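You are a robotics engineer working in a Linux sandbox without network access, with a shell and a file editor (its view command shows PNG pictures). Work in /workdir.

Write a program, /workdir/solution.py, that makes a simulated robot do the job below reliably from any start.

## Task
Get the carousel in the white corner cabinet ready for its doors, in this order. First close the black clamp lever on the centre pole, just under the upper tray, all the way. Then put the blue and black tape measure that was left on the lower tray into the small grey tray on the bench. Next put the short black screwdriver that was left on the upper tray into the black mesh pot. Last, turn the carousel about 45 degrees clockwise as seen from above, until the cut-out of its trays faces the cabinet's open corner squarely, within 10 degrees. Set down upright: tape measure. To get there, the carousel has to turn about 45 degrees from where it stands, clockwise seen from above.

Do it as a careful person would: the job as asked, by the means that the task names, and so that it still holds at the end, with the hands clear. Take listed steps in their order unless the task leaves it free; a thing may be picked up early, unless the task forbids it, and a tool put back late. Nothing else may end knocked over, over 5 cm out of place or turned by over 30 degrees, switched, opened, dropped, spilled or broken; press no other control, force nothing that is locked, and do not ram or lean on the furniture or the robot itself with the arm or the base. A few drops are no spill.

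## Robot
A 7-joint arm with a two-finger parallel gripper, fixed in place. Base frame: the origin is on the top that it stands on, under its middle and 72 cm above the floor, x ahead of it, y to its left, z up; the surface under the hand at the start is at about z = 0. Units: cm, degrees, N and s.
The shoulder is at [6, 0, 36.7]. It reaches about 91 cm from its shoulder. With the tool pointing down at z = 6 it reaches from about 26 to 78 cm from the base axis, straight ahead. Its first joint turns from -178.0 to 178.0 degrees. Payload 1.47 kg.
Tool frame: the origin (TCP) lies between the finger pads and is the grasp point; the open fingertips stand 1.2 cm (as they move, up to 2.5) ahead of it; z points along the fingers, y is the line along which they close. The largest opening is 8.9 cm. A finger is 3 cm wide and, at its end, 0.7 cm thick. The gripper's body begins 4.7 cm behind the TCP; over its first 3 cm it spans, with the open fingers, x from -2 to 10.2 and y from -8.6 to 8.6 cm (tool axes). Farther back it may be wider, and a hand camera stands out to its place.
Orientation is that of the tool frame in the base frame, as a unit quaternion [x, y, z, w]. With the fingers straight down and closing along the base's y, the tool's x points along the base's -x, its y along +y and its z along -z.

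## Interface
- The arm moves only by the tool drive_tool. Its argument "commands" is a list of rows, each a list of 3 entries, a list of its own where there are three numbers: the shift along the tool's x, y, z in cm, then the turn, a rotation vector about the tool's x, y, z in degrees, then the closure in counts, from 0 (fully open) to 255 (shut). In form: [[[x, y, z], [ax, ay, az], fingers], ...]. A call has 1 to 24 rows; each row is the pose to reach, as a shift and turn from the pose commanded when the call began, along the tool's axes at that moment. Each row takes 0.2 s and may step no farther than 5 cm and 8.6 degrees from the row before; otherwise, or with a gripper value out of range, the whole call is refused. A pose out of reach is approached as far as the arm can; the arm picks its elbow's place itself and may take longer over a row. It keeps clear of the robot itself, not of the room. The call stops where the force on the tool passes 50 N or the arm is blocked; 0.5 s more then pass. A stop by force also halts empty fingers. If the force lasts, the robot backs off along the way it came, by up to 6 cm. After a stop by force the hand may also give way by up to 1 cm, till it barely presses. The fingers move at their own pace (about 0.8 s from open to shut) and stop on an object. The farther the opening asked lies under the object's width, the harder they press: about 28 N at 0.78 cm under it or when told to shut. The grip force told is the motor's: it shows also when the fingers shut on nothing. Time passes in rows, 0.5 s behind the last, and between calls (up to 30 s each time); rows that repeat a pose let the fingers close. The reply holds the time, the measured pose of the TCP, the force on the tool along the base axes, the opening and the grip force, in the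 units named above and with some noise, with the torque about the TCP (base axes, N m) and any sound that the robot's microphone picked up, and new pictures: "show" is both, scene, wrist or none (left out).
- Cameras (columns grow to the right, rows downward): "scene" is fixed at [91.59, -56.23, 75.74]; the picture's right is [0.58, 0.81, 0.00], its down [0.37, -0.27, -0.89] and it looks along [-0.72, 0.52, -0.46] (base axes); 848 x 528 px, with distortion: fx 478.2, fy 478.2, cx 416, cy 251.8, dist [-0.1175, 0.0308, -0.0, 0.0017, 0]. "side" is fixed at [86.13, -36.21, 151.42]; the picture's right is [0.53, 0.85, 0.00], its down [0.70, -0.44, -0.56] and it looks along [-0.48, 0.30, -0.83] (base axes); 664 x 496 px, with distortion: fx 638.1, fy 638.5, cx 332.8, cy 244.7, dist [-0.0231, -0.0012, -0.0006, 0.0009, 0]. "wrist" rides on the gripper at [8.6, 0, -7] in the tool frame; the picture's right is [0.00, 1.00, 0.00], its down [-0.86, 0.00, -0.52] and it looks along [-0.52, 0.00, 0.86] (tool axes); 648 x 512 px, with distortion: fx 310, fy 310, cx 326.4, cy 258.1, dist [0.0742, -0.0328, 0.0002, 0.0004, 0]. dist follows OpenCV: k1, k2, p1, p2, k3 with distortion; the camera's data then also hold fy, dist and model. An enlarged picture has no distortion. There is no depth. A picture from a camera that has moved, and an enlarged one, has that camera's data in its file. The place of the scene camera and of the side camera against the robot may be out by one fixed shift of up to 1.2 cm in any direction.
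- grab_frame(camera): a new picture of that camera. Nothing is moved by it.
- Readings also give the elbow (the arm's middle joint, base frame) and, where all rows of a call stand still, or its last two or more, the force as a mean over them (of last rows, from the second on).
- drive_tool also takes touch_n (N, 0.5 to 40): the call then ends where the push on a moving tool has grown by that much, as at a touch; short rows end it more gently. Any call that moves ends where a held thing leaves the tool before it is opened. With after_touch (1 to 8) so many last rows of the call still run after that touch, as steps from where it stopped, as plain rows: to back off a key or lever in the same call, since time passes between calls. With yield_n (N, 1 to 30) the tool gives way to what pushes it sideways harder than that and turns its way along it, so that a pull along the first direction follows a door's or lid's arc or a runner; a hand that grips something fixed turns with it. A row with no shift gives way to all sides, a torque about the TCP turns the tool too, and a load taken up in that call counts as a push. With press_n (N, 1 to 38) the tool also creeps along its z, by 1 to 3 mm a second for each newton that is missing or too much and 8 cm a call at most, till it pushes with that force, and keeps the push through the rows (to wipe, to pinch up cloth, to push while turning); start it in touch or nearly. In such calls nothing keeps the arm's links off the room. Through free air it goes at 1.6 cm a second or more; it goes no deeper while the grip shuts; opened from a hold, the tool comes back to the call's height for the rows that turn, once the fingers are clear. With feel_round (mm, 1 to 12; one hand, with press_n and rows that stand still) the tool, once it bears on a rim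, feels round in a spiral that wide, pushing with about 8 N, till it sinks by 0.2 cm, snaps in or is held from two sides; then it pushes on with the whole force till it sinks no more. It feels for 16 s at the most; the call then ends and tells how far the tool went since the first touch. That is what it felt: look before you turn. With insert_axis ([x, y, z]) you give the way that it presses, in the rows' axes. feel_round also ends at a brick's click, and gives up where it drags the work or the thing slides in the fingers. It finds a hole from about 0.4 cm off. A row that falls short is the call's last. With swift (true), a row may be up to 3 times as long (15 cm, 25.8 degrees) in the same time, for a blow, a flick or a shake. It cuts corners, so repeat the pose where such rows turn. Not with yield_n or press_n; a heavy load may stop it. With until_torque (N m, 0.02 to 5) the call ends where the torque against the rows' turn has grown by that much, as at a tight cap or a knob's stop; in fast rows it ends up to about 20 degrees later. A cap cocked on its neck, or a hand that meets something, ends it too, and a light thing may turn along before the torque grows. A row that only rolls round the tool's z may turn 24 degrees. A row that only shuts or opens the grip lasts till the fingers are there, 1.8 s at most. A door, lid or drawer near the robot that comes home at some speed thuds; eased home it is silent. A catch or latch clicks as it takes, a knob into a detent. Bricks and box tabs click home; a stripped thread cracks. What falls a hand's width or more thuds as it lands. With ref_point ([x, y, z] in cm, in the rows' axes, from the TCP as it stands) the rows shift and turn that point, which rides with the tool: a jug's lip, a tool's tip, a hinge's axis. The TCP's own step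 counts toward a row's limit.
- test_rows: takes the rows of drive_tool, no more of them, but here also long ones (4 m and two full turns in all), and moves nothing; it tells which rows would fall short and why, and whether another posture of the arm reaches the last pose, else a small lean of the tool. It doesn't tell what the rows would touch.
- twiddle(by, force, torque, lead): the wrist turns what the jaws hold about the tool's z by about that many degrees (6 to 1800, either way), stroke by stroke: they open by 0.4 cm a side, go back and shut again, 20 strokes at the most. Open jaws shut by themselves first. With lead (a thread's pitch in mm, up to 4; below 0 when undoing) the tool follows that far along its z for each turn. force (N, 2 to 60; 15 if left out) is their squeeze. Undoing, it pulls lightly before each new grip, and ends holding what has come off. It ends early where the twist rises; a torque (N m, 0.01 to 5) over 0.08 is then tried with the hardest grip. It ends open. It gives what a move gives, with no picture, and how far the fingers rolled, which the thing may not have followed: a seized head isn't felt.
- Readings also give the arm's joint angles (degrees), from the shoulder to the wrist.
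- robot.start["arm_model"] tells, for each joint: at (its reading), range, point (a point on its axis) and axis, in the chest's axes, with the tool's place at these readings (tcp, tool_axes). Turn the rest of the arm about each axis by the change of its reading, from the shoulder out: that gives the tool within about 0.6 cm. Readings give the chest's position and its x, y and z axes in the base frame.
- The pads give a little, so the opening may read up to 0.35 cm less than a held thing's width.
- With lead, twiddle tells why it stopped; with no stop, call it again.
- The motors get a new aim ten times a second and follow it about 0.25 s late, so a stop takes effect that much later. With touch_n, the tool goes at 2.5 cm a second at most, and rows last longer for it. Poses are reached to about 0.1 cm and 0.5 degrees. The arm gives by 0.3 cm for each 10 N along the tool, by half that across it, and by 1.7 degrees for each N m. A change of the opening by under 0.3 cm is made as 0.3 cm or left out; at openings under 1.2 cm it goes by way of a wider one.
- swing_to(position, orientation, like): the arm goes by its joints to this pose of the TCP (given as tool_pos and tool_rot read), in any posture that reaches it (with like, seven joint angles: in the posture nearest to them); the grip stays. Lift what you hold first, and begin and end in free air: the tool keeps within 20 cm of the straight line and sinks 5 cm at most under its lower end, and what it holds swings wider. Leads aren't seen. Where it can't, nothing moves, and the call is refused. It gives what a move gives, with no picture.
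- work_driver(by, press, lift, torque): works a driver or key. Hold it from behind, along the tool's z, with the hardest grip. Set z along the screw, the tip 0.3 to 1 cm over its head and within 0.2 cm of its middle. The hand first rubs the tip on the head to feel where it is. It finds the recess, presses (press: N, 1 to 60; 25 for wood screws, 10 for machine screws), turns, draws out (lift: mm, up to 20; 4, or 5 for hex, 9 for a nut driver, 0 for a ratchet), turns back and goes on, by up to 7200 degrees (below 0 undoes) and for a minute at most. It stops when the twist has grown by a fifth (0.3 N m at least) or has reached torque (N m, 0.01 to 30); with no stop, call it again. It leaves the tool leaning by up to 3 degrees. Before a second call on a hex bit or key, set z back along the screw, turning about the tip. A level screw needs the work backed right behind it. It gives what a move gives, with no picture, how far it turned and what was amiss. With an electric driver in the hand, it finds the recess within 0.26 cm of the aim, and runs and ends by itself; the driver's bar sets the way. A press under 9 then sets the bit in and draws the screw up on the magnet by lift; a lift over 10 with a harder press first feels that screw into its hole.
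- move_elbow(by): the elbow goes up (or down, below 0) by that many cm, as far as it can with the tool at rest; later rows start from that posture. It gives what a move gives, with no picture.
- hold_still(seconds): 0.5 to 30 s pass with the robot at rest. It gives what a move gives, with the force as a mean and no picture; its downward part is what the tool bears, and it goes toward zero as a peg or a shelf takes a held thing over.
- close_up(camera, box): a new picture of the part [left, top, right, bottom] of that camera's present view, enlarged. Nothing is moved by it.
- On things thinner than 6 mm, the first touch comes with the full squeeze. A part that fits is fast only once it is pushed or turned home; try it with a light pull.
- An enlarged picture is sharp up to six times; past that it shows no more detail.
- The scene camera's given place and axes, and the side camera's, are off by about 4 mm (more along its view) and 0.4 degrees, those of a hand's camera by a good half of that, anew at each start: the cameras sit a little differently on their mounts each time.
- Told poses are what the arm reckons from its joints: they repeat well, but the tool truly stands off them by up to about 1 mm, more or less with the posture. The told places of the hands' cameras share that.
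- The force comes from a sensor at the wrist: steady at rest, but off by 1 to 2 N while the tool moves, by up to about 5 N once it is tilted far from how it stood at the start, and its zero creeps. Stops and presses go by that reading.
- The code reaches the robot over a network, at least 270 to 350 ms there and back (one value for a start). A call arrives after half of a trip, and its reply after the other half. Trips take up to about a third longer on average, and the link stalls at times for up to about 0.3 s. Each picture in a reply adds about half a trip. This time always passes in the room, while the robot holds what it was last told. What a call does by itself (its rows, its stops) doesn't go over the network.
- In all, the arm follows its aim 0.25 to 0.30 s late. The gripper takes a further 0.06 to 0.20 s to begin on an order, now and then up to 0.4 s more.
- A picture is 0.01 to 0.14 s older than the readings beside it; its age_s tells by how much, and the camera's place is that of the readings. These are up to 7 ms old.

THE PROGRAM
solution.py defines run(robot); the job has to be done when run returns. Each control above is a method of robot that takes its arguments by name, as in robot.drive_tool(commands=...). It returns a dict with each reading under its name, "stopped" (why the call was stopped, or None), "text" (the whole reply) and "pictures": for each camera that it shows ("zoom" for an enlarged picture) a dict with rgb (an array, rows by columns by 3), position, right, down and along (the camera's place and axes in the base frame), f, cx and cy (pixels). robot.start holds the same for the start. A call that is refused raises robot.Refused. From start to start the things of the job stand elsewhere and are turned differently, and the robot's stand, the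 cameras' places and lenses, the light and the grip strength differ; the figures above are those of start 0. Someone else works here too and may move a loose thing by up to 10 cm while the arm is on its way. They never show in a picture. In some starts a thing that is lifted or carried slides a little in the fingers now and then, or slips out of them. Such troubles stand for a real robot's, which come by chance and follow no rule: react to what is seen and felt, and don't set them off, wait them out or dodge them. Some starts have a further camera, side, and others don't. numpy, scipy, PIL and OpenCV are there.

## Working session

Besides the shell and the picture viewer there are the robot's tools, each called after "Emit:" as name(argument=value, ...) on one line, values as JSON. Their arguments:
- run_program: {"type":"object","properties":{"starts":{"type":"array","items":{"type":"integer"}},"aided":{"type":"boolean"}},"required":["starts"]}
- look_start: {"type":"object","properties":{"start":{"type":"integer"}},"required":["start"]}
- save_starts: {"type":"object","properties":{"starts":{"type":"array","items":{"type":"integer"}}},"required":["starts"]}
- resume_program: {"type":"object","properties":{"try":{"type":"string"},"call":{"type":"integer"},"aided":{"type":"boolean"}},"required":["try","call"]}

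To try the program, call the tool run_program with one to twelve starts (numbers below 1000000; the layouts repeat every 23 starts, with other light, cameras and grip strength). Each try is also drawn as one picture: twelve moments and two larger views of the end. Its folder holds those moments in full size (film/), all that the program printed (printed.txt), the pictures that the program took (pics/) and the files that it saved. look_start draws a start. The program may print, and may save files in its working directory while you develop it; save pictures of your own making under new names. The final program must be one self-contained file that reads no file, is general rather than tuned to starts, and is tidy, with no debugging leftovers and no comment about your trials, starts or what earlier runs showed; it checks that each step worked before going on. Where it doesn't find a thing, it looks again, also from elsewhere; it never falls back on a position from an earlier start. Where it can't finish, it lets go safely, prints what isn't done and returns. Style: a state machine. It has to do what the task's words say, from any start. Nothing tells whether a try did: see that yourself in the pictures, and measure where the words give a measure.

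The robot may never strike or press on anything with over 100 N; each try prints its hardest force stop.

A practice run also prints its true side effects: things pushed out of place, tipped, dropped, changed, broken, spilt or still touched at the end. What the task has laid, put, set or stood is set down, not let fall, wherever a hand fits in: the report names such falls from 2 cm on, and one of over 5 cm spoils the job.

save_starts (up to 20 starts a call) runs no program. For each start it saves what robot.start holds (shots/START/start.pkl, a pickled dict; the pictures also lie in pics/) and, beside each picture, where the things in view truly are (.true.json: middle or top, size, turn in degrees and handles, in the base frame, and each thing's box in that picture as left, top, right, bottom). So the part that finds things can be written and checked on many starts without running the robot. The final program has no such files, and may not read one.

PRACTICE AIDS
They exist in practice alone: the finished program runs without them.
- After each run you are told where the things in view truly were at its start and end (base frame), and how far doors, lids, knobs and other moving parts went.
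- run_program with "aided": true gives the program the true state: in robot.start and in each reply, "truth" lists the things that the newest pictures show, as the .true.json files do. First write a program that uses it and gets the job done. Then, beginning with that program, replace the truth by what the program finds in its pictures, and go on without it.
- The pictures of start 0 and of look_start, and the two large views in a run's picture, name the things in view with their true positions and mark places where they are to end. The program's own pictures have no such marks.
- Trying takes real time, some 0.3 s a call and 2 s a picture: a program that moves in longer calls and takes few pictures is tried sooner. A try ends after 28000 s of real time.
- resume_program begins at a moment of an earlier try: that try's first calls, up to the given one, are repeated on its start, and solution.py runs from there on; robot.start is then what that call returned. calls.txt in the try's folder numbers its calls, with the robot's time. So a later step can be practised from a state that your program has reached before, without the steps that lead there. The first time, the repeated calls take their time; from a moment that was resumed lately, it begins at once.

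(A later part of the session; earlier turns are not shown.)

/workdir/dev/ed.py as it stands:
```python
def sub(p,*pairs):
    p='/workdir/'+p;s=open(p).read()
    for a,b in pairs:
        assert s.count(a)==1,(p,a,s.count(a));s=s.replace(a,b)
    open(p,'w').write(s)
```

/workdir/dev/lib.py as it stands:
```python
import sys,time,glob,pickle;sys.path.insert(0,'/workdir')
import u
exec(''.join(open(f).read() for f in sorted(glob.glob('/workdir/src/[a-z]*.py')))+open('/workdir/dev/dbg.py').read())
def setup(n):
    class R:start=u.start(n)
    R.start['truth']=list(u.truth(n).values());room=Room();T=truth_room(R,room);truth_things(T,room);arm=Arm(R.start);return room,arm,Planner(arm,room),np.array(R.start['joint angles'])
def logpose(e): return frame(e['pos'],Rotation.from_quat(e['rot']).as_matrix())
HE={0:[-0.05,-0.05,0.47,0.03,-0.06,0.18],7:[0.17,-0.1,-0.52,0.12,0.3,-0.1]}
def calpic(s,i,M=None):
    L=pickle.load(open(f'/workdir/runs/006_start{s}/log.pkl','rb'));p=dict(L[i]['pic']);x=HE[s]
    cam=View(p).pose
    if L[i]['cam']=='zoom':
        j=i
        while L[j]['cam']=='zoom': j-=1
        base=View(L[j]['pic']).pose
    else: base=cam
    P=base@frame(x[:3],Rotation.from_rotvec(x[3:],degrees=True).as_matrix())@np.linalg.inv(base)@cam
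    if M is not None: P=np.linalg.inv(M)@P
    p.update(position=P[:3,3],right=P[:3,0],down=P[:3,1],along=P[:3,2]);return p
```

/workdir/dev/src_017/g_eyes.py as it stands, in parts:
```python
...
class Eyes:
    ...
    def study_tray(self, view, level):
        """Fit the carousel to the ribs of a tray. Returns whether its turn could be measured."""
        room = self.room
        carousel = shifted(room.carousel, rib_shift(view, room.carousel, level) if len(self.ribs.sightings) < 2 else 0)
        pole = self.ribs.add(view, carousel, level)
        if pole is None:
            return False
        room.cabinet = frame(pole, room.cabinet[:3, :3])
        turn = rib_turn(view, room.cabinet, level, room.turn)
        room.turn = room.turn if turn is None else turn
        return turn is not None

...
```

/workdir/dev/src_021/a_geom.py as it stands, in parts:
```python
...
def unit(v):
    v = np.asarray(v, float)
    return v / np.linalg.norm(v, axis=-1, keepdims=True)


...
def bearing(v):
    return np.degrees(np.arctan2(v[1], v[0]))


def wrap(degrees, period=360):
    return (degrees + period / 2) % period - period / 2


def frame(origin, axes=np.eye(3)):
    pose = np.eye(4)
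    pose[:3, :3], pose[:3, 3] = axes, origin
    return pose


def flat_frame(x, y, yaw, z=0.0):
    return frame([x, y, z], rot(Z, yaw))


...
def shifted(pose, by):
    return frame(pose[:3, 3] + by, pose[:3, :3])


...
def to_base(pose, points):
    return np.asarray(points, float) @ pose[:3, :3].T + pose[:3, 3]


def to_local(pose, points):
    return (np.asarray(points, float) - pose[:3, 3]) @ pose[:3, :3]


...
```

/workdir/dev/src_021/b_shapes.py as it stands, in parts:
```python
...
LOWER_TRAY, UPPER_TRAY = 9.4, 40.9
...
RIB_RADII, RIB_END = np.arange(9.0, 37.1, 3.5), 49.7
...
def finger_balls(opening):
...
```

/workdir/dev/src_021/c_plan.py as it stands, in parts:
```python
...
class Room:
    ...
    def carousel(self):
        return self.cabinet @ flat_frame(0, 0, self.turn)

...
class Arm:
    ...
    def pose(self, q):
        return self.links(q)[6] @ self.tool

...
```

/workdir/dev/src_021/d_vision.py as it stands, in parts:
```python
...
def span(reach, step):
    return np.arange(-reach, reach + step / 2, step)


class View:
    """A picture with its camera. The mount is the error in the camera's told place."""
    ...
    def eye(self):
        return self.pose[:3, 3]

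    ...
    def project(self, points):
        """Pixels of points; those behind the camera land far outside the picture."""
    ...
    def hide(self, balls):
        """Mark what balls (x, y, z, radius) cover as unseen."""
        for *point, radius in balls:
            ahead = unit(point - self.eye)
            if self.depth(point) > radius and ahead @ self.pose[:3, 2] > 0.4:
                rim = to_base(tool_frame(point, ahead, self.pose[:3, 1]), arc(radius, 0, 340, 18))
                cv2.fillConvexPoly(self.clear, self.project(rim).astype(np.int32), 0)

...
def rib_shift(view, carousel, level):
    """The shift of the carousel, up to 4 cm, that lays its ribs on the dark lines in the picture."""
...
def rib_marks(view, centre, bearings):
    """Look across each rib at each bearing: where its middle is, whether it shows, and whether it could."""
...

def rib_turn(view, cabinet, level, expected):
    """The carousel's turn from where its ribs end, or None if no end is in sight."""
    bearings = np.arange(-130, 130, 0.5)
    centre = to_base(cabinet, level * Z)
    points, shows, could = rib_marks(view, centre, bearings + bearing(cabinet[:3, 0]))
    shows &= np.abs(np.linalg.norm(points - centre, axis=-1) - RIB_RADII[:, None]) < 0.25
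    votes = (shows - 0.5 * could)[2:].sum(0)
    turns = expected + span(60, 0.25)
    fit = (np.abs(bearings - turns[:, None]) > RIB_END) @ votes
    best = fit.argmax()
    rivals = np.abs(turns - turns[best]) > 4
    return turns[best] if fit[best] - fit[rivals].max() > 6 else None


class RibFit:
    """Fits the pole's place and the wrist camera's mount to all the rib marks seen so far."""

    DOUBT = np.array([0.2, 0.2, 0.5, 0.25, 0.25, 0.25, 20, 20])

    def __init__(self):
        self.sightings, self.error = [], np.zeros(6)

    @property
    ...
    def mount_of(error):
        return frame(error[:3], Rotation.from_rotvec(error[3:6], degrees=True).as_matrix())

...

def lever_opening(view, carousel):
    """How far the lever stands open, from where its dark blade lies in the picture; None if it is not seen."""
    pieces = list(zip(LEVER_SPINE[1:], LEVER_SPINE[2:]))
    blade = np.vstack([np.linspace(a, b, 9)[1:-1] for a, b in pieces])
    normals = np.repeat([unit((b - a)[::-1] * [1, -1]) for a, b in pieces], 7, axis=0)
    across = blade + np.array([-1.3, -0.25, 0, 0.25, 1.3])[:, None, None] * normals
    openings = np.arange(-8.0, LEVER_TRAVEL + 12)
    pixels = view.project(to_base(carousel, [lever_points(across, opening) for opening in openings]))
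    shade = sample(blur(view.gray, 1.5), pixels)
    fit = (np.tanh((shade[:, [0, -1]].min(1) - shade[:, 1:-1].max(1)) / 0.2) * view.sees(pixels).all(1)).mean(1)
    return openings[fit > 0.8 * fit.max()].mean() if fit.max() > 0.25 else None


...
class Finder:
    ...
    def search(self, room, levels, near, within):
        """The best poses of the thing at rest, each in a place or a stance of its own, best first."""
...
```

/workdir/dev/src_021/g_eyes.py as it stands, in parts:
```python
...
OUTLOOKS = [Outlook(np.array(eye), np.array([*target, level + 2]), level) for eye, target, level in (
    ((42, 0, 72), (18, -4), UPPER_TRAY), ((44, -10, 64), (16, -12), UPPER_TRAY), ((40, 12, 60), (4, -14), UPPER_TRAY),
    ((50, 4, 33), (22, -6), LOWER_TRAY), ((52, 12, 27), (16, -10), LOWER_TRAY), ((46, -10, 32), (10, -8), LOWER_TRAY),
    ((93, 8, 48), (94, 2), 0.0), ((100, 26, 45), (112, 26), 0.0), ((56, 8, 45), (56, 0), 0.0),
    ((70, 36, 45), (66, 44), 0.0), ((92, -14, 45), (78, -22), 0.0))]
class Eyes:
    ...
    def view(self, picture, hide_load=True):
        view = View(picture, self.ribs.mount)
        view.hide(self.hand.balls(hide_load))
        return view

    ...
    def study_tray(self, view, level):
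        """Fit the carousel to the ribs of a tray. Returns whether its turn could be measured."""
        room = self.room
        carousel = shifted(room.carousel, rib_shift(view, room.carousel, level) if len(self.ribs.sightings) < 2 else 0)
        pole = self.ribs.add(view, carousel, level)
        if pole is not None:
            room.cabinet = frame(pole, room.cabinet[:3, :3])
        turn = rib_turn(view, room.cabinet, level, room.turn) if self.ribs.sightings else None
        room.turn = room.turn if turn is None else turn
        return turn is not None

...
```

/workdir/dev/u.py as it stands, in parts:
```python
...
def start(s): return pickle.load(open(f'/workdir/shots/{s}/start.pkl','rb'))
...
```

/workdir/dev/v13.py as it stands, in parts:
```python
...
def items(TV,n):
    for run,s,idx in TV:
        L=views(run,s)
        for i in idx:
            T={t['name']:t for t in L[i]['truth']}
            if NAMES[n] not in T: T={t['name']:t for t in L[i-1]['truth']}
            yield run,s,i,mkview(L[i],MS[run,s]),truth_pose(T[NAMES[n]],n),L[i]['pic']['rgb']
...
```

View /workdir/runs/022_start46/film.png

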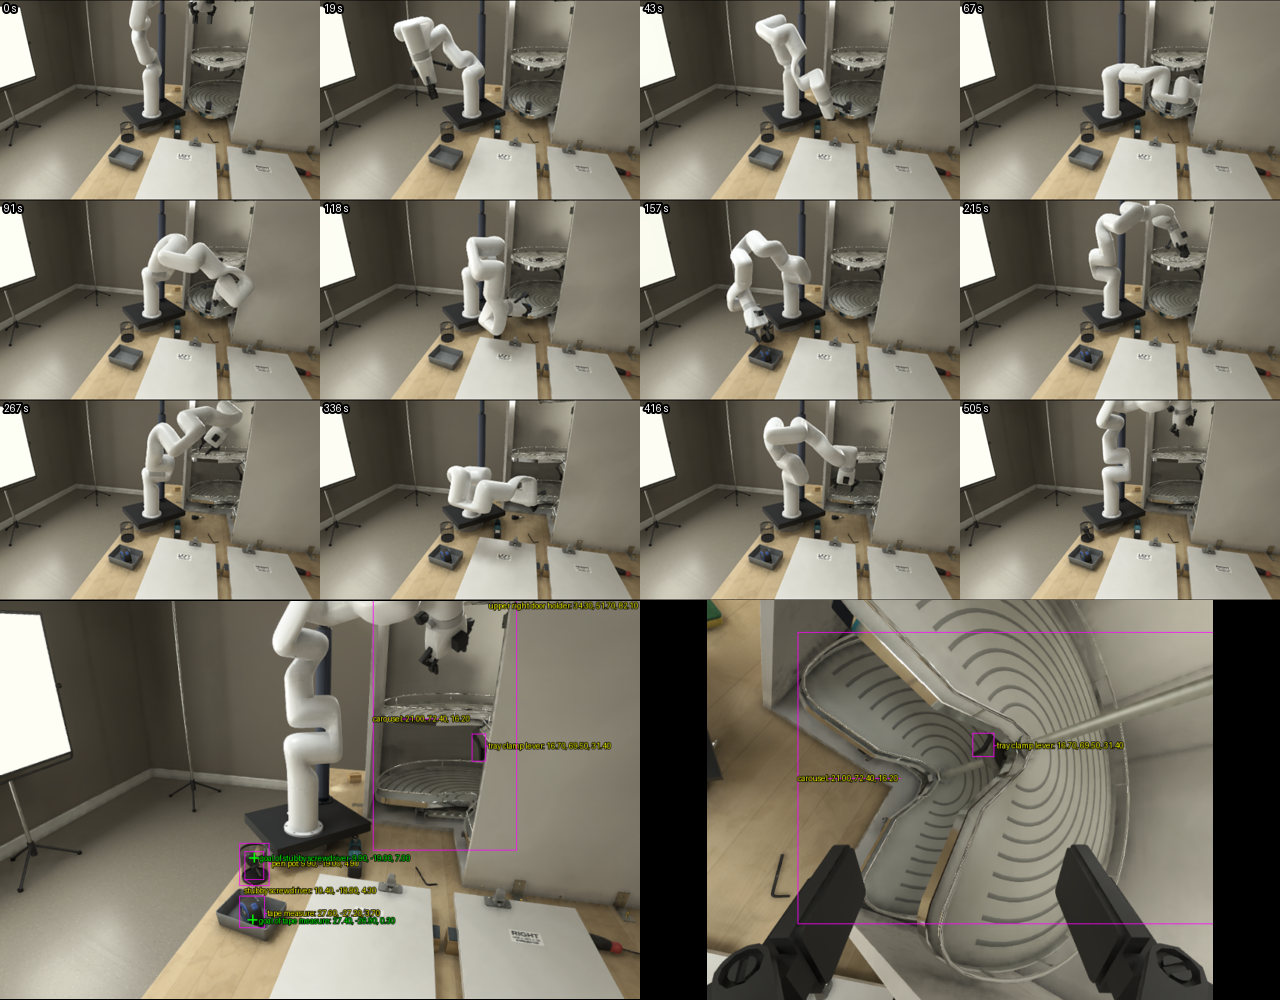

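```bash
cd /workdir; grep -n "cab \[" runs/022_start46/full.txt | cut -c1-100 | head; for s in 47 48 49 50 51 52 53 54 55; do echo $s $(grep "cab \[" runs/022_start$s/full.txt | sed 's/.*turn \([-0-9.]*\).*/\1/' | tr '\n' ' '); done
cd dev; cat > w5.py <<'E'
from lib import *
L=pickle.load(open('../runs/022_start46/log.pkl','rb'))
idx=[i for i,e in enumerate(L) if e['cam']=='wrist' and 95<e['n']<104 or 149<e['n']<153 and e['cam']=='wrist']
print([(i,L[i]['n'],L[i]['tag']) for i in idx])
cab=flat_frame(21.39,68.96,-90);mount=RibFit.mount_of(np.array([0.08,0.25,0.14,0.18,0.14,0.05]))
ims=[]
for i in idx[-2:]:
    v=View(L[i]['pic'],mount);b=finger_balls(L[i]['w']);P=logpose(L[i]);v.hide(np.column_stack([to_base(P,b[:,:3]),b[:,3]+.35]))
    bearings=np.arange(-130,130,0.5);centre=to_base(cab,UPPER_TRAY*Z)
    pts,shows,could=rib_marks(v,centre,bearings+bearing(cab[:3,0]))
    shows&=np.abs(np.linalg.norm(pts-centre,axis=-1)-RIB_RADII[:,None])<0.25
    im=np.ascontiguousarray(L[i]['pic']['rgb'][...,::-1])
    for p,s,c in zip(v.project(pts).reshape(-1,2),shows.ravel(),could.ravel()):
        if c: cv2.circle(im,tuple(int(x) for x in p),1,(0,255,0) if s else (0,0,255),-1)
    votes=(shows-0.5*could)[2:].sum(0);print(np.round(votes.reshape(-1,20).sum(1)).astype(int))
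    ims.append(im)
cv2.imwrite('../m.png',np.hstack(ims))
E
OMP_NUM_THREADS=1 python w5.py
```

```text
3:    cab [21.67 69.33] yaw -90.00 turn 45.00 mount [0. 0. 0. 0. 0. 0.]
6:    cab [21.21 69.09] yaw -90.00 turn 44.50 mount [-0.02 -0.01  0.28  0.06  0.36  0.17]
9:    cab [20.92 69.05] yaw -90.00 turn 45.00 mount [-0.03  0.    0.23  0.32  0.44 -0.03]
10:    cab [20.92 69.05] yaw -89.60 turn 44.60 mount [-0.03  0.    0.23  0.32  0.44 -0.03]
14:    cab [21.39 69.02] yaw -89.60 turn 44.35 mount [-0.01  0.29  0.26  0.18  0.28  0.06]
23:    cab [21.35 68.93] yaw -89.60 turn 43.85 mount [0.03 0.25 0.14 0.16 0.16 0.05]
25:    cab [21.35 68.93] yaw -90.00 turn 44.25 mount [0.03 0.25 0.14 0.16 0.16 0.05]
28:    cab [21.35 68.93] yaw -90.00 turn 44.50 mount [0.06 0.26 0.13 0.18 0.13 0.03]
31:    cab [21.36 68.93] yaw -90.00 turn 44.75 mount [0.09 0.27 0.12 0.17 0.1  0.03]
62:    cab [21.38 68.94] yaw -90.00 turn 45.00 mount [0.07 0.27 0.13 0.18 0.13 0.04]
47 45.00 45.00 45.00 44.40 44.40 43.90 44.40 44.40 44.40 43.40 43.90 43.90 43.90 43.90 0.00
48 46.00 45.50 45.00 44.40 44.90 44.90 44.90 44.90 44.40 44.40 44.90 44.40 44.90 44.90 44.40 -0.50
49 45.00 80.00 46.50 45.50 44.50 43.50 44.90 44.90 44.90 75.90 15.90 41.90 43.40 42.90 0.25
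50 45.00 43.50 43.50 44.20 43.95 43.95 44.45 44.45 44.45 44.45 44.45 44.45 44.95 -0.50
51 44.50 45.00 44.00 43.90 43.90 43.90 44.50 44.25 43.50 43.50 43.00 43.00 43.00 -0.50
52 45.00 45.00 44.50 44.40 44.90 44.40 44.70 44.45 44.45 43.95 43.95 43.45 43.45 42.95 42.95 -0.50
53 45.00 44.50 44.50 44.50 44.50 44.25 44.45 44.95 44.95 45.45 44.95 44.95 44.95 -0.50
54 45.00 44.50 45.00 44.70 44.45 43.95 44.45 44.45 44.45 44.45 44.45 44.95 44.45 44.95 0.00
55 44.50 45.00 45.00 44.80 44.80 44.30 44.50 44.50 44.25 42.50 42.50 43.00 43.00 43.00 0.00
[(27, 102, 'find driver'), (32, 150, 'find driver')]
[ 20  30  42  62  70  70  70  70  70  66  55  34  -2 -68 -54 -15 -36 -42 -40 -50 -42 -56 -43 -43 -67 -70]
[-70 -63 -29  16  44  40  40  35 -40 -30 -26 -39 -43 -47 -40 -18 -42 -56  57  70  44  12 -27 -60 -70 -68]
```

View /workdir/m.png

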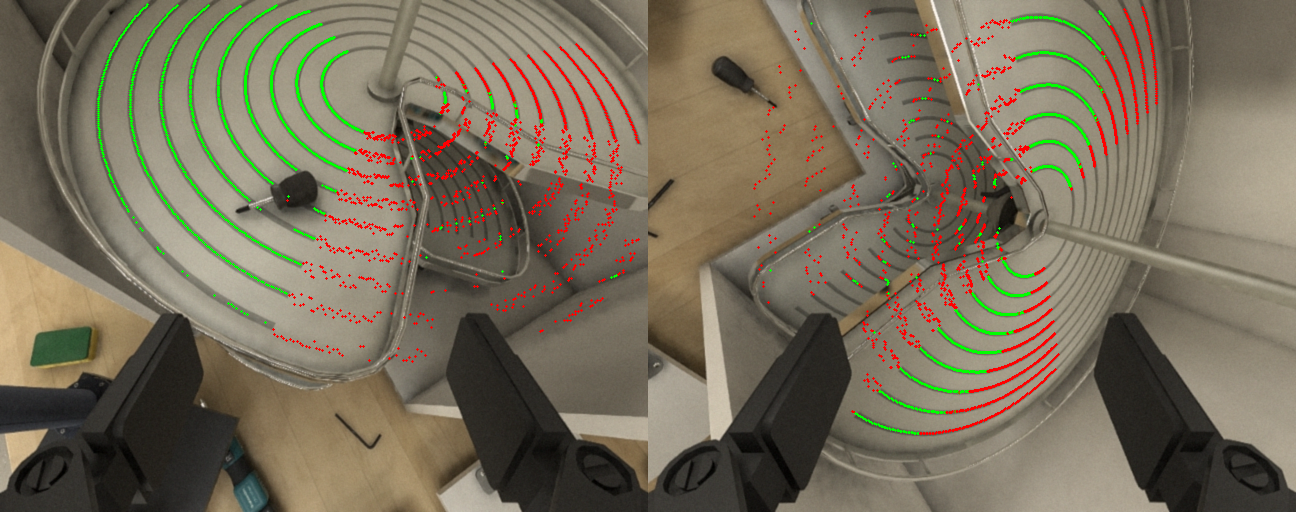

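```bash
cd /workdir/dev; cat > w6.py <<'E'
# collect tray pictures with the fit's state as the program had it
from lib import *
import re
out=[]
for r in sorted(glob.glob('../runs/02[0-2]*')):
    n=int(r.split('start')[1]);room=setup(n%23)[0]
    L=pickle.load(open(r+'/log.pkl','rb'));txt=open(r+'/full.txt').read()
    for i,e in enumerate(L):
        if e['cam']!='wrist': continue
        v=View(e['pic']);c=to_local(room.cabinet,v.eye)
        for k,o in enumerate(OUTLOOKS[:6]):
            if np.linalg.norm(c-o.eye)<6.2 and unit(to_base(room.cabinet,o.target)-v.eye)@v.pose[:3,2]>0.95 and e['tag'].split()[0] in('','find','measure_lever') if e['tag'].split() else False:
                out.append((r,i,k));break
print(len(out),Counter(k for *_,k in out))
E
OMP_NUM_THREADS=1 python w6.py; grep -n "study\|cab " ../runs/022_start49/full.txt | head -40
```

```text
180 Counter({3: 99, 0: 62, 4: 16, 5: 1, 1: 1, 2: 1})
2:    study True
3:    cab [21.   69.54] yaw -89.68 turn 45.00 mount [-0.    0.01 -0.34  0.45  0.08  0.04]
5:    study True
6:    cab [21.   69.54] yaw -89.68 turn 80.00 mount [-0.    0.01 -0.34  0.45  0.08  0.04]
8:    study True
9:    cab [20.95 70.09] yaw -89.68 turn 46.50 mount [ 0.07  0.59  0.23  0.96  0.68 -0.01]
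10:    cab [20.95 70.09] yaw -88.68 turn 45.50 mount [ 0.07  0.59  0.23  0.96  0.68 -0.01]
13:    study True
14:    cab [21.37 69.65] yaw -88.68 turn 44.50 mount [ 0.46  0.42 -0.13  0.76 -0.13 -0.11]
22:    study True
23:    cab [21.38 69.64] yaw -88.68 turn 43.50 mount [ 0.12 -0.   -0.15  0.44  0.07  0.51]
25:    cab [21.38 69.64] yaw -90.08 turn 44.90 mount [ 0.12 -0.   -0.15  0.44  0.07  0.51]
27:    study True
28:    cab [21.37 69.64] yaw -90.08 turn 44.90 mount [ 0.1  -0.04 -0.17  0.4   0.08  0.55]
30:    study False
31:    cab [21.37 69.64] yaw -90.08 turn 44.90 mount [ 0.1  -0.04 -0.17  0.4   0.08  0.55]
54:    study True
55:    cab [21.37 69.64] yaw -90.08 turn 75.90 mount [ 0.1  -0.04 -0.17  0.4   0.08  0.55]
57:    study True
58:    cab [21.37 69.64] yaw -90.08 turn 15.90 mount [ 0.1  -0.04 -0.17  0.4   0.08  0.55]
62:    study True
63:    cab [21.37 69.64] yaw -90.08 turn 41.90 mount [ 0.1  -0.04 -0.17  0.4   0.08  0.55]
126:    study True
127:    cab [21.22 69.39] yaw -90.08 turn 43.40 mount [-0.05  0.17 -0.15  0.42  0.09  0.43]
186:    study True
187:    cab [21.22 69.39] yaw -90.08 turn 42.90 mount [-0.05  0.17 -0.15  0.42  0.09  0.43]
207:    study True
208:    cab [21.22 69.39] yaw -90.08 turn 0.25 mount [-0.05  0.17 -0.15  0.42  0.09  0.43]
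```

```bash
cd /workdir/dev; cat > w6.py <<'E'
# collect tray pictures
from lib import *
import re
out={}
for r in sorted(glob.glob('../runs/02[0-2]*'))+sorted(glob.glob('../runs/01[67]*')):
    n=int(r.split('start')[1]);room=setup(n%23)[0]
    L=pickle.load(open(r+'/log.pkl','rb'));txt=open(r+'/full.txt').read().split('\n')
    nstudy=sum('study' in l for l in txt)
    got=[]
    for i,e in enumerate(L):
        if e['cam']!='wrist': continue
        v=View(e['pic']);c=to_local(room.cabinet,v.eye)
        if i==0: got.append((UPPER_TRAY,-1,e));continue
        for k,o in enumerate(OUTLOOKS[:6]):
            eyes=o.eye+np.array([(0, 0, 0), (2, 4, 0), (0, -4, -2), (-2, 4, -1), (5, 0, -3)])
            if np.linalg.norm(c-eyes,axis=1).min()<2.2 and unit(to_base(room.cabinet,o.target)-v.eye)@v.pose[:3,2]>0.94:
                got.append((o.level,k,e));break
    m=re.search(r'truly, at the start.*',open(r+'/printed.txt').read()) 
    out[r.split('/')[-1]]=(n,got);print(r,nstudy,len(got),end='; ')
pickle.dump(out,open('trays.pkl','wb'))
E
OMP_NUM_THREADS=1 python w6.py; ls -la trays.pkl; ls ../runs/022_start46
```

```text
../runs/020_start12 12 12; ../runs/020_start14 13 13; ../runs/020_start3 13 13; ../runs/020_start4 12 12; ../runs/021_start32 13 13; ../runs/021_start34 12 12; ../runs/021_start39 16 16; ../runs/021_start40 12 12; ../runs/021_start42 12 12; ../runs/021_start43 14 14; ../runs/021_start44 11 11; ../runs/021_start45 13 13; ../runs/022_start46 18 18; ../runs/022_start47 13 13; ../runs/022_start48 14 14; ../runs/022_start49 13 13; ../runs/022_start50 12 11; ../runs/022_start51 12 12; ../runs/022_start52 14 14; ../runs/022_start53 12 12; ../runs/022_start54 13 13; ../runs/022_start55 13 13; ../runs/016_start1 12 12; ../runs/016_start10 12 12; ../runs/016_start12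 11 11; ../runs/016_start2 9 9; ../runs/016_start3 12 12; ../runs/016_start5 26 26; ../runs/017_start12 10 10; ../runs/017_start13 12 12; ../runs/017_start14 16 16; ../runs/017_start2 13 13; ../runs/017_start3 14 14; ../runs/017_start4 29 29; ../runs/017_start6 12 12; ../runs/017_start8 12 12; -rw-r--r-- 1 agent agent 484702950 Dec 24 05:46 trays.pkl
calls.txt
film
film.png
full.txt
log.pkl
moves.pkl
pics
printed.txt
solution.py
```

```bash
cd /workdir/dev; cat > w7.py <<'E'
from lib import *
T=pickle.load(open('trays.pkl','rb'))
def mkview(e,mount=np.eye(4)):
    v=View(e['pic'],mount);b=finger_balls(e['w']);P=logpose(e);v.hide(np.column_stack([to_base(P,b[:,:3]),b[:,3]+.35]));return v
if __name__=='__main__':
  for r in sys.argv[1:]:
    n,got=T[r];room=setup(n%23)[0];pole=room.cabinet[:3,3]
    got=got[:10];x=np.zeros(12)
    def res(x,S,split=False):
        out=[]
        for told,rays,radii,level,w in S:
            cam=told@RibFit.mount_of(x);ways=rays@cam[:3,:3].T
            nrm=np.array([-np.radians(x[8]),-np.radians(x[9]),1]);c=pole+[x[6],x[7],level+(x[10] if level>20 else x[11])]
            hits=cam[:3,3]+ways*(((c-cam[:3,3])@nrm)/(ways@nrm))[:,None]
            out.append(w*(np.linalg.norm(hits-c,axis=1)-radii))
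        return out if split else np.concatenate(out+[x/D])
    for D in (np.array([.3,.3,.5,.3,.3,.3,20,20,1e-3,1e-3,1e-3,1e-3]),np.array([.3,.3,.5,.3,.3,.3,20,20,1,1,.5,.5])):
      for it in range(2):
        S=[]
        for level,k,e in got:
            v=mkview(e,RibFit.mount_of(x));b=bearing(room.carousel[:3,0])+np.arange(RIB_END+5,355-RIB_END,2.0);c=pole+[x[6],x[7],level]
            pts,shows,_=rib_marks(v,c,b);px=v.project(pts[shows]);o=unit(pts[shows]-c)
            w=np.minimum(np.linalg.norm(v.project(pts[shows]+.1*o)-px,axis=1)*10,12)
            S.append((v.told,v.rays(px),RIB_RADII[np.nonzero(shows)[0]],level,w))
        x=least_squares(res,x,args=(S,),loss='cauchy',f_scale=.5).x
      print(r,np.round(x,2))
      print('   ',' '.join('%d:%d/%.2f'%(k,len(q),np.percentile(np.abs(q),75)) for q,(l,k,e) in zip(res(x,S,True),got)))
E
OMP_NUM_THREADS=1 python w7.py 022_start46 022_start49 022_start47 022_start52 022_start55 021_start40
```

```text
022_start46 [ 0.02  0.14  0.36  0.14  0.26 -0.11  0.06 -0.12  0.26 -0.   -0.11 -0.1 ]
    -1:5/0.26 0:721/0.40 1:645/0.37 0:801/0.21 3:556/0.33 3:564/0.25 4:431/0.39 3:633/0.28 3:635/0.29 0:805/1.13
022_start46 [ 0.04  0.13  0.37  0.13  0.23 -0.08  0.07 -0.12  0.23 -0.04 -0.12 -0.12]
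    -1:5/0.19 0:723/0.38 1:644/0.38 0:798/0.18 3:554/0.33 3:562/0.25 4:429/0.34 3:633/0.28 3:636/0.29 0:810/1.18
022_start49 [-0.24  0.    0.03  0.17  0.05  0.4  -0.33  0.23  0.    0.   -0.3  -0.17]
    -1:138/2.61 0:427/1.72 1:380/2.23 0:513/2.04 3:552/0.25 3:556/0.26 4:281/1.47 3:623/0.49 4:431/0.30 3:597/1.17
022_start49 [-0.26  0.02  0.02  0.19  0.13  0.18 -0.38  0.25  0.18  0.11 -0.28 -0.11]
    -1:157/2.82 0:398/1.45 1:376/2.20 0:522/1.78 3:557/0.23 3:562/0.24 4:251/1.40 3:623/0.44 4:427/0.27 3:595/1.29
022_start47 [ 0.03 -0.09 -0.44 -0.14  0.07  0.01 -0.06 -0.07  0.   -0.08  0.06  0.08]
    -1:1/1.35 0:714/0.15 1:655/0.22 0:796/0.21 3:598/0.23 3:596/0.21 4:438/0.24 3:562/0.19 3:561/0.15 0:929/0.24
022_start47 [ 0.02 -0.09 -0.46 -0.14  0.09 -0.04 -0.07 -0.08  0.05 -0.08  0.08  0.1 ]
    -1:1/1.33 0:712/0.14 1:656/0.19 0:798/0.21 3:594/0.23 3:595/0.21 4:444/0.27 3:556/0.19 3:561/0.16 0:926/0.23
022_start52 [-0.26  0.34  0.24 -0.08  0.05 -0.    0.03  0.08  0.    0.    0.03  0.05]
    -1:20/1.34 0:749/0.20 1:633/0.22 0:813/0.14 3:496/0.20 3:498/0.22 4:318/0.28 3:557/0.22 3:558/0.25 0:695/0.18
022_start52 [-0.3   0.34  0.21 -0.09  0.12 -0.12  0.01  0.07  0.11  0.06  0.06  0.1 ]
    -1:21/1.15 0:748/0.20 1:633/0.22 0:810/0.10 3:504/0.18 3:496/0.19 4:322/0.26 3:559/0.20 3:564/0.23 0:696/0.19
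022_start55 [ 0.23 -0.04  0.09 -0.2   0.19  0.01  0.14  0.16  0.    0.    0.   -0.03]
    -1:97/0.31 0:751/0.16 1:674/0.21 0:815/0.20 3:740/0.28 3:746/0.28 4:376/0.34 3:519/0.31 3:511/0.29 0:816/0.30
022_start55 [ 0.22 -0.04  0.07 -0.2   0.2  -0.02  0.14  0.15  0.02  0.01  0.01 -0.02]
    -1:97/0.28 0:748/0.15 1:671/0.21 0:813/0.19 3:745/0.28 3:746/0.28 4:375/0.32 3:519/0.30 3:516/0.30 0:818/0.32
021_start40 [-0.    0.04  0.14 -0.09 -0.04 -0.22  0.02 -0.03 -0.11 -0.07 -0.03  0.  ]
    -1:27/0.94 0:762/0.14 1:680/0.17 0:816/0.14 3:435/0.22 3:434/0.19 3:488/0.20 3:486/0.21 0:687/0.17 0:687/0.17
021_start40 [-0.    0.04  0.14 -0.09 -0.04 -0.22  0.02 -0.03 -0.11 -0.07 -0.02  0.  ]
    -1:28/0.92 0:762/0.14 1:681/0.17 0:816/0.14 3:434/0.23 3:436/0.18 3:488/0.21 3:487/0.22 0:687/0.17 0:685/0.17
```

```bash
cd /workdir/dev; cat > w8.py <<'E'
from w7 import *
for r in sys.argv[1:]:
    n,got=T[r];room=setup(n%23)[0];pole=room.cabinet[:3,3]
    print(r,{k:v for k,v in got[0][2]['pic'].items() if k in('f','fy','cx','cy','dist','model')},got[0][2]['pic']['rgb'].shape)
    for level,k,e in got[:12]:
        x=np.zeros(6);D=np.array([.5,.5,.5,.5,.5,.5])
        def res(x):
            cam=v.told@RibFit.mount_of(x);ways=rays@cam[:3,:3].T;hits=cam[:3,3]+ways*(level-cam[2,3])/ways[:,2:]
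            return np.append(w*(np.linalg.norm(hits-c,axis=1)-radii),x/D)
        for it in range(3):
            v=mkview(e,RibFit.mount_of(x));b=bearing(room.carousel[:3,0])+np.arange(RIB_END+5,355-RIB_END,2.0);c=pole+level*Z
            pts,shows,_=rib_marks(v,c,b)
            if shows.sum()<30: break
            px=v.project(pts[shows]);o=unit(pts[shows]-c);rays=v.rays(px);radii=RIB_RADII[np.nonzero(shows)[0]]
            w=np.minimum(np.linalg.norm(v.project(pts[shows]+.1*o)-px,axis=1)*10,12)
            x=least_squares(res,x,loss='cauchy',f_scale=.5).x
        else: print('  ',k,e['n'],shows.sum(),np.round(x,2),'%.2f'%np.percentile(np.abs(res(x)),75),'age',e['pic'].get('age_s'),np.round(e['q']).astype(int))
E
OMP_NUM_THREADS=1 python w8.py 022_start49 022_start46 022_start47
```

```text
022_start49 {'f': 310.0, 'cx': 326.4, 'cy': 258.1, 'fy': 310.0, 'dist': array([ 0.07, -0.03,  0.  ,  0.  ,  0.  ]), 'model': 'radial'} (512, 648, 3)
   -1 1 168 [-0.24  0.13 -0.23  0.46  0.08  0.13] 0.12 age 0.019 [  73  -14    2   72    0  123 -106]
   0 5 753 [-0.12 -0.01 -0.38  0.05  0.21  0.6 ] 0.11 age 0.027 [  50  -14  -11   87   37  100 -156]
   1 7 678 [-0.05 -0.04 -0.38  0.02  0.22  0.79] 0.15 age 0.024 [  51  -42   -4  127   45   75 -160]
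   0 9 836 [-0.05  0.25 -0.41  0.54 -0.11  0.44] 0.10 age 0.051 [  50  -34  -15  116   43   83 -106]
   3 19 552 [ 0.14  0.09 -0.49  0.13 -0.07  0.32] 0.12 age 0.021 [  44   -9  -46  162   61   74 -127]
   3 21 557 [ 0.15  0.1  -0.49  0.14 -0.07  0.32] 0.12 age 0.035 [  44   -9  -46  162   61   74 -127]
   4 23 409 [-0.07 -0.07 -0.51  0.04 -0.27  0.23] 0.16 age 0.019 [ 41 -18 -41 169  63  68 -67]
   3 44 619 [-0.18  0.06 -0.25 -0.   -0.09  0.65] 0.17 age 0.032 [-46  26  75 132  33  64 156]
   4 47 432 [-0.22  0.08 -0.32 -0.1  -0.09  0.54] 0.21 age 0.037 [-50  20  71 139  45  67 106]
   3 50 593 [-0.18  0.19 -0.29 -0.09 -0.01  0.51] 0.16 age 0.034 [-50  10  69 134  45  76 143]
   0 111 741 [-0.04 -0.09 -0.2   0.21  0.04  0.55] 0.12 age 0.028 [ -54   23  125   78    6   96 -161]
   0 169 724 [-0.13  0.05 -0.21  0.39 -0.29  0.58] 0.11 age 0.019 [ -78   40  139  105   13   79 -112]
022_start46 {'f': 310.0, 'cx': 326.4, 'cy': 258.1, 'fy': 310.0, 'dist': array([ 0.07, -0.03,  0.  ,  0.  ,  0.  ]), 'model': 'radial'} (512, 648, 3)
   0 5 728 [0.13 0.01 0.43 0.07 0.37 0.16] 0.12 age 0.022 [  58  -14  -17   86   36   99 -155]
   1 7 645 [0.13 0.04 0.46 0.04 0.33 0.19] 0.15 age 0.043 [  58  -39  -15  124   44   80 -164]
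   0 9 797 [0.08 0.06 0.4  0.28 0.21 0.13] 0.10 age 0.032 [  56  -37  -18  118   38   81 -103]
   3 19 568 [ 0.1  -0.02  0.42  0.21  0.03 -0.03] 0.16 age 0.031 [  73  -45  -84  168   29   48 -104]
   3 21 561 [ 0.1  -0.01  0.41  0.2   0.02 -0.03] 0.15 age 0.029 [  73  -45  -84  168   29   48 -104]
   4 23 424 [-0.   -0.01  0.44 -0.03  0.07 -0.03] 0.19 age 0.04 [ 64 -35 -70 171  46  53 -56]
   3 51 638 [0.17 0.   0.42 0.09 0.28 0.22] 0.20 age 0.02 [  -8   44   38  102 -150  -67  -25]
   3 53 642 [0.18 0.   0.42 0.09 0.27 0.21] 0.21 age 0.018 [  -8   44   38  102 -150  -67  -25]
   0 102 817 [-0.    0.05  0.42  0.27  0.01  0.02] 0.11 age 0.033 [  20  -18    0  105 -125  -85   90]
   0 150 649 [ 0.22 -0.04  0.57  0.15  0.15  0.11] 0.12 age 0.021 [ -56   37  130   90    2   88 -130]
   3 163 460 [0.08 0.03 0.52 0.07 0.08 0.22] 0.19 age 0.025 [-76   9  92 146  53  70 164]
022_start47 {'f': 310.0, 'cx': 326.4, 'cy': 258.1, 'fy': 310.0, 'dist': array([ 0.07, -0.03,  0.  ,  0.  ,  0.  ]), 'model': 'radial'} (512, 648, 3)
   0 5 708 [-0.01  0.04 -0.32 -0.04  0.16 -0.02] 0.10 age 0.022 [  72  -22  -43   94   33   98 -137]
   1 7 658 [-0.11  0.   -0.32 -0.09  0.22 -0.02] 0.13 age 0.042 [  76  -43  -37  119   28   83 -163]
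   0 9 792 [ 0.05  0.1  -0.28  0.05  0.12  0.07] 0.11 age 0.032 [  69  -36  -39  110   29   88 -107]
   3 19 589 [ 0.04 -0.03 -0.37 -0.03  0.16  0.03] 0.11 age 0.034 [ 67 -49 -88 164  16  51 -98]
   3 21 591 [ 0.05 -0.03 -0.37 -0.03  0.16  0.03] 0.12 age 0.024 [ 67 -49 -88 164  16  51 -98]
   4 23 448 [ 0.01  0.01 -0.34  0.06  0.16  0.03] 0.16 age 0.027 [ 74 -47 -93 157  19  57 -41]
   3 44 556 [-0.01  0.06 -0.34 -0.09  0.11 -0.07] 0.14 age 0.048 [-34  23  37 122  36  85 165]
   3 46 557 [-0.01  0.05 -0.33 -0.08  0.12 -0.07] 0.14 age 0.031 [-34  23  37 122  36  85 165]
   0 100 926 [ 0.05 -0.   -0.31 -0.05  0.13 -0.01] 0.11 age 0.036 [ -20  -27   10  112   61  116 -105]
   0 129 733 [-0.11 -0.   -0.29 -0.09  0.2  -0.01] 0.11 age 0.026 [ -64   33  122   82    8   99 -144]
   0 187 730 [-0.02  0.02 -0.28 -0.05  0.16 -0.04] 0.12 age 0.04 [ -77   41  128   96   11   90 -119]
```

```bash
cd /workdir/dev; cat > e9.py <<'E'
import re
from ed import sub
s=open('../src/d_vision.py').read()
a=s.index('def rib_turn(');b=s.index('def lever_opening(')
s=s[:a]+'''def rib_turn(view, cabinet, level):
    """The carousel's turn from where its ribs end, or None if no end is in plain sight."""
    bearings = np.arange(-180, 180, 0.5)
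    centre = to_base(cabinet, level * Z)
    points, shows, could = rib_marks(view, centre, bearings + bearing(cabinet[:3, 0]))
    in_place = np.abs(np.linalg.norm(points - centre, axis=-1) - RIB_RADII[:, None]) < 0.25
    votes = (1.0 * (shows & in_place) - (could & ~shows))[2:].sum(0)
    turns = span(135, 0.25)
    from_end = np.abs(wrap(bearings - turns[:, None])) - RIB_END
    fit = (from_end > 0) @ votes
    best = fit.argmax()
    rivals = np.abs(turns - turns[best]) > 4
    return turns[best] if fit[best] - fit[rivals].max() > 16 else None


class RibFit:
    """Learns the wrist camera's mount and the pole's place from the ribs, picture by picture.

    The unknowns are the mount's shift and turn, the pole's shift, and a small error of each picture's own.
    """

    MOUNT_DOUBT = np.array([0.2, 0.2, 0.5, 0.25, 0.25, 0.25])
    OWN_DOUBT = np.array([0.08, 0.08, 0.08, 0.15, 0.15, 0.15])

    def __init__(self):
        self.count, self.error = 0, np.zeros(6)
        self.firmness = np.diag(1 / np.append(self.MOUNT_DOUBT, [20, 20]))

    @property
    def mount(self):
        return self.mount_of(self.error)

    @staticmethod
    def mount_of(error):
        return frame(error[:3], Rotation.from_rotvec(error[3:], degrees=True).as_matrix())

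    def camera(self, view, x):
        return view.told @ self.mount_of(self.error + x[:6] + x[8:])

    def add(self, view, carousel, level):
        """Take in a picture of a tray and correct its camera. Returns the pole's place, or None if too few ribs agree."""
        centre, x = carousel[:3, 3] + level * Z, np.zeros(14)
        bearings = bearing(carousel[:3, 0]) + np.arange(RIB_END + 5, 355 - RIB_END, 2.0)
        for _ in range(3):
            view.pose = self.camera(view, x)
            points, shows, _ = rib_marks(view, centre + [*x[6:8], 0], bearings)
            if shows.sum() < 80:
                break
            pixels = view.project(points[shows])
            outward = unit(points[shows] - centre)
            weight = np.minimum(np.linalg.norm(view.project(points[shows] + 0.1 * outward) - pixels, axis=1) * 10, 12)
            marks = view, centre, view.rays(pixels), RIB_RADII[np.nonzero(shows)[0]], weight
            fit = least_squares(self.misses, x, args=marks)
            x, agree = fit.x, np.abs(fit.fun[:-14]) < 0.3
        if shows.sum() < 80 or agree.sum() < max(80, 0.6 * len(agree)) or np.abs(fit.fun[-14:]).max() > 5:
            view.pose = view.told @ self.mount
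            return None
        view.pose = self.camera(view, x)
        self.firmness = np.linalg.cholesky(np.linalg.inv(np.linalg.inv(fit.jac.T @ fit.jac)[:8, :8])).T
        self.count, self.error = self.count + 1, self.error + x[:6]
        return carousel[:3, 3] + [*x[6:8], 0]

    def misses(self, x, view, centre, rays, radii, weight):
        """How far the marks lie off their ribs, with stray ones played down, and the unknowns off what was known."""
        camera = self.camera(view, x)
        ways = rays @ camera[:3, :3].T
        hits = camera[:3, 3] + ways * (centre[2] - camera[2, 3]) / ways[:, 2:]
        pixels = weight * (np.linalg.norm(hits[:, :2] - centre[:2] - x[6:8], axis=1) - radii)
        return np.concatenate([0.25 * np.sign(pixels) * np.sqrt(np.log1p(4 * pixels ** 2)), self.firmness @ x[:8],
                               x[8:] / self.OWN_DOUBT])


'''+s[b:]
open('../src/d_vision.py','w').write(s)
sub('src/g_eyes.py',('len(self.ribs.sightings) < 2','self.ribs.count < 2'),
('''        if pole is not None:
            room.cabinet = frame(pole, room.cabinet[:3, :3])
        turn = rib_turn(view, room.cabinet, level, room.turn) if self.ribs.sightings else None
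''','''        if pole is None:
            return False
        room.cabinet = frame(pole, room.cabinet[:3, :3])
        turn = rib_turn(view, room.cabinet, level)
'''))
E
python e9.py; cat > w9.py <<'E'
from w7 import *
from multiprocessing import Pool
cv2.setNumThreads(1)
src=open('../src/d_vision.py').read()
def margin(view,cab,level):
    f=src[src.index('def rib_turn('):src.index('class RibFit')].replace('return turns[best] if fit[best] - fit[rivals].max() > 16 else None','return turns[best],fit[best]-fit[rivals].max()')
    d={};exec(f,globals(),d);return d['rib_turn'](view,cab,level)
def one(r):
    n,got=T[r];room=setup(n%23)[0];true=room.cabinet[:3,3].copy();R=np.random.default_rng(n)
    room.cabinet=shifted(room.cabinet,R.normal(0,1,3)*[1,1,0]);ribs=RibFit();o=[];t0=time.process_time();errs=[]
    for j,(level,k,e) in enumerate(got):
        if j==len(got)-1: room.turn=0
        v=mkview(e,ribs.mount)
        car=shifted(room.carousel,rib_shift(v,room.carousel,level) if ribs.count<2 else 0)
        pole=ribs.add(v,car,level)
        if pole is None: o.append('%d:x'%k);continue
        room.cabinet=frame(pole,room.cabinet[:3,:3]);t,m=margin(v,room.cabinet,level)
        o.append('%d:%.0f/%d'%(k,t,m));errs.append(np.linalg.norm(pole-true))
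        if m>16: room.turn=t
    return r[:12].replace('_start','_')+' e %.2f %.2f %.2f '%(errs[2],errs[min(6,len(errs)-1)],errs[-1])+' '.join(o)+' %.0fs'%(time.process_time()-t0)
if __name__=='__main__':
    for l in Pool(2).imap(one,sys.argv[1:] or list(T)): print(l)
E
OMP_NUM_THREADS=1 python w9.py
```

```text
020_12 e 0.14 0.12 0.14 -1:x 0:45/65 1:45/99 0:45/98 3:45/55 3:45/57 4:45/45 3:45/77 3:45/79 0:45/50 0:45/101 0:0/74 1s
020_14 e 0.03 0.09 0.11 -1:44/74 0:44/70 1:45/54 0:45/93 3:45/44 3:45/39 3:44/85 3:44/83 0:44/90 0:44/66 0:44/53 0:45/86 0:0/64 1s
020_3 e 0.22 0.17 0.08 -1:x 0:45/40 1:45/71 0:46/70 3:45/59 3:45/57 4:45/48 3:45/92 3:45/88 3:45/53 0:45/37 0:45/65 0:0/90 1s
020_4 e 0.08 0.06 0.07 -1:45/54 0:45/97 1:45/98 0:45/98 3:45/59 3:45/59 4:44/45 3:45/62 3:45/63 0:45/97 0:45/98 0:0/81 1s
021_32 e 0.10 0.08 0.08 -1:x 0:45/86 1:45/85 0:45/87 3:45/32 3:45/32 4:44/24 3:44/19 3:44/22 0:44/71 0:44/71 0:44/101 0:0/102 1s
021_34 e 0.09 0.05 0.05 -1:x 0:46/105 1:46/80 0:45/101 3:44/46 3:44/46 3:43/88 3:43/89 0:42/64 0:42/93 0:42/93 0:0/99 1s
021_39 e 0.22 0.23 0.19 -1:x 0:44/51 1:45/59 0:45/90 3:45/49 3:44/55 4:44/49 3:44/48 3:44/50 3:44/55 3:44/48 3:44/45 3:44/45 3:44/45 3:45/43 3:44/43 2s
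021_40 e 0.04 0.02 0.02 -1:x 0:44/102 1:45/99 0:45/91 3:44/44 3:45/47 3:46/62 3:46/55 0:46/79 0:46/71 0:46/96 0:0/96 1s
021_42 e 0.31 0.20 0.15 -1:x 0:46/78 1:44/43 0:46/71 3:44/30 3:44/34 4:44/18 3:44/19 3:44/17 0:45/67 0:45/96 0:0/66 1s
021_43 e 0.22 0.06 0.07 -1:x 0:44/62 1:45/91 0:45/96 3:44/54 3:44/49 4:44/43 3:42/79 3:42/68 0:42/102 0:42/102 0:42/86 0:42/102 0:0/101 1s
021_44 e 0.58 0.11 0.11 -1:45/55 0:45/56 1:45/58 0:45/87 3:45/47 3:45/45 3:45/76 3:45/74 0:44/93 0:44/100 0:0/93 1s
021_45 e 0.04 0.09 0.09 -1:x 0:44/48 1:44/93 0:45/93 3:45/59 3:45/60 4:45/48 3:45/55 3:45/54 0:45/94 0:45/99 0:45/98 0:0/74 1s
022_46 e 0.33 0.28 0.24 -1:x 0:44/95 1:44/87 0:44/84 3:44/38 3:44/35 4:44/23 3:45/72 3:45/71 0:44/94 0:0/80 3:0/83 4:0/75 5:-0/65 0:-0/105 1:-0/80 2:-0/57 0:0/87 2s
022_47 e 0.18 0.13 0.11 -1:x 0:45/63 1:45/99 0:45/99 3:45/31 3:45/31 4:44/21 3:44/27 3:44/28 0:44/93 0:44/100 0:44/64 0:0/99 1s
022_48 e 0.29 0.08 0.06 -1:45/74 0:45/81 1:46/65 0:45/73 3:44/35 3:44/35 3:44/42 3:44/41 3:45/66 0:44/38 0:45/77 0:45/75 0:44/65 0:-0/93 1s
022_49 e 0.78 0.12 0.10 -1:46/63 0:46/70 1:46/73 0:46/73 3:45/65 3:45/65 4:44/48 3:44/78 4:44/52 3:44/80 0:44/57 0:43/61 0:0/99 1s
022_50 e 0.03 0.04 0.04 -1:x 1:45/67 0:45/98 3:44/49 3:44/49 3:45/52 3:45/52 0:45/57 0:45/100 0:45/98 0:0/73 1s
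022_51 e 0.04 0.04 0.05 -1:x 0:46/94 1:45/48 0:45/79 3:45/48 3:45/48 3:44/75 3:44/78 3:43/83 0:44/54 0:44/95 0:0/81 1s
022_52 e 0.28 0.16 0.12 -1:x 0:46/82 1:45/83 0:46/77 3:45/24 3:45/25 4:45/28 3:44/63 3:44/58 0:44/46 0:44/67 0:43/97 0:43/97 0:0/72 1s
022_53 e 0.36 0.25 0.24 -1:x 0:45/101 1:45/95 0:45/96 3:45/35 3:45/33 3:46/83 3:46/81 0:46/90 0:45/69 0:46/92 0:-0/99 1s
022_54 e 0.12 0.09 0.09 -1:x 0:45/37 1:45/81 0:45/78 3:45/60 3:45/60 4:44/44 3:44/53 3:44/50 0:45/84 0:44/101 0:45/95 0:0/75 1s
022_55 e 0.49 0.15 0.11 -1:44/81 0:46/84 1:45/86 0:45/82 3:45/39 3:44/48 4:44/27 3:43/25 3:43/21 0:43/84 0:43/79 0:42/98 0:-0/75 1s
016_1 e 0.15 0.07 0.04 -1:45/90 0:45/42 1:45/59 0:46/89 3:45/71 3:45/73 3:44/33 3:44/33 0:45/98 0:44/81 0:44/42 0:0/93 1s
016_10 e 0.04 0.15 0.16 -1:x 0:45/92 1:44/34 0:45/81 3:44/55 3:44/57 3:45/51 3:45/52 0:44/68 0:44/73 0:45/86 0:-0/87 1s
016_12 e 0.15 0.16 0.15 -1:x 0:45/45 1:44/43 0:45/90 3:45/68 3:45/66 3:44/47 3:44/47 4:44/65 3:44/58 5:44/45 1s
016_2 e 0.09 0.03 0.04 -1:x 0:44/48 0:44/50 1:45/27 0:45/69 3:45/75 3:45/81 3:43/38 3:43/35 1s
016_3 e 0.13 0.22 0.10 -1:x 0:45/27 1:46/18 0:46/65 3:45/80 3:45/78 3:45/43 3:45/40 4:44/62 3:43/41 4:44/55 3:44/54 1s
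016_5 e 0.17 0.08 0.08 -1:x 0:44/28 1:45/45 0:45/83 1:45/46 2:45/26 0:45/85 3:46/88 3:46/87 3:45/40 3:45/40 0:45/82 1:45/44 2:45/41 3:45/48 4:45/77 5:45/70 0:45/80 1:45/42 2:45/43 3:45/48 4:44/62 5:45/72 0:45/34 0:45/103 0:0/80 3s
017_12 e 0.14 0.09 0.11 -1:x 0:45/62 1:46/89 0:45/99 3:45/52 3:45/56 4:45/41 3:45/45 3:45/42 0:-135/59 1s
017_13 e 0.11 0.12 0.10 -1:x 0:44/59 1:44/65 0:44/101 3:44/64 3:44/62 4:44/33 3:44/67 3:44/71 0:45/84 0:44/84 0:0/74 1s
017_14 e 0.03 0.09 0.09 -1:44/74 0:44/69 1:44/58 0:45/103 3:45/43 3:45/43 3:43/78 3:44/79 0:44/92 0:43/61 0:43/65 0:43/96 0:43/98 0:43/96 0:43/94 0:43/77 2s
017_2 e 0.11 0.09 0.06 -1:x 0:45/66 1:45/69 0:45/70 3:45/40 3:45/41 4:44/36 3:44/50 3:44/48 0:44/73 0:44/68 0:44/100 0:0/75 1s
017_3 e 0.22 0.18 0.21 -1:x 0:45/39 1:45/68 0:46/69 3:45/57 3:45/56 4:45/45 3:40/61 3:40/58 3:40/56 3:42/57 0:40/44 0:40/68 0:0/75 1s
017_4 e 0.08 0.07 0.06 -1:45/54 0:45/93 1:45/95 0:45/98 3:45/58 3:45/58 4:44/41 3:44/58 3:44/59 3:68/82 4:67/48 5:68/66 4:67/70 5:68/72 3:68/61 4:67/69 5:68/70 3:68/85 4:67/42 5:68/74 3:67/69 4:67/82 5:68/70 3:68/53 4:67/71 5:68/73 3:68/58 4:67/70 5:68/72 3s
017_6 e 0.12 0.09 0.09 -1:45/66 0:46/86 1:46/81 0:45/82 3:45/46 3:45/43 4:44/28 3:44/61 3:44/68 0:44/51 0:44/101 0:-0/67 1s
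017_8 e 0.14 0.01 0.03 -1:x 0:45/89 1:46/71 0:45/83 3:44/68 3:44/72 4:44/43 3:44/79 3:44/79 0:44/48 0:44/61 0:0/108 1s
```

```bash
cd /workdir/dev; cat > w10.py <<'E'
from w7 import *
r,j=sys.argv[1],int(sys.argv[2]);n,got=T[r];room=setup(n%23)[0];ribs=RibFit()
for level,k,e in got[:j+1 if j>=0 else None]:
    v=mkview(e,ribs.mount);pole=ribs.add(v,room.carousel,level)
    if pole is not None: room.cabinet=frame(pole,room.cabinet[:3,:3])
cab=room.cabinet;print([ (t['name'],t['now']) for t in e['truth'] or [] if t['name']=='carousel'],rib_turn(v,cab,level))
bearings=np.arange(-180,180,0.5);centre=to_base(cab,level*Z)
pts,shows,could=rib_marks(v,centre,bearings+bearing(cab[:3,0]))
ok=np.abs(np.linalg.norm(pts-centre,axis=-1)-RIB_RADII[:,None])<0.25
im=np.ascontiguousarray(e['pic']['rgb'][...,::-1])
for p,s,c,o in zip(v.project(pts).reshape(-1,2),shows.ravel(),could.ravel(),ok.ravel()):
    if c: cv2.circle(im,tuple(int(x) for x in p),1,(0,255,0) if s and o else (255,0,0) if s else (0,0,255),-1)
votes=(1.*(shows&ok)-(could&~shows))[2:].sum(0);print(np.round(votes.reshape(-1,20).sum(1)).astype(int))
cv2.imwrite('../m.png',im)
E
OMP_NUM_THREADS=1 python w10.py 017_start12 -1
```

```text
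[('carousel', 205.1)] -135.0
[ -83 -111  -94  -49  -52  -42  -40    0   40   54   65   88  124  133  122  122  120  120  123  135  140  138   69   60  113  140  140  140  140  140  117   83  119
   18  -81  -79]
```

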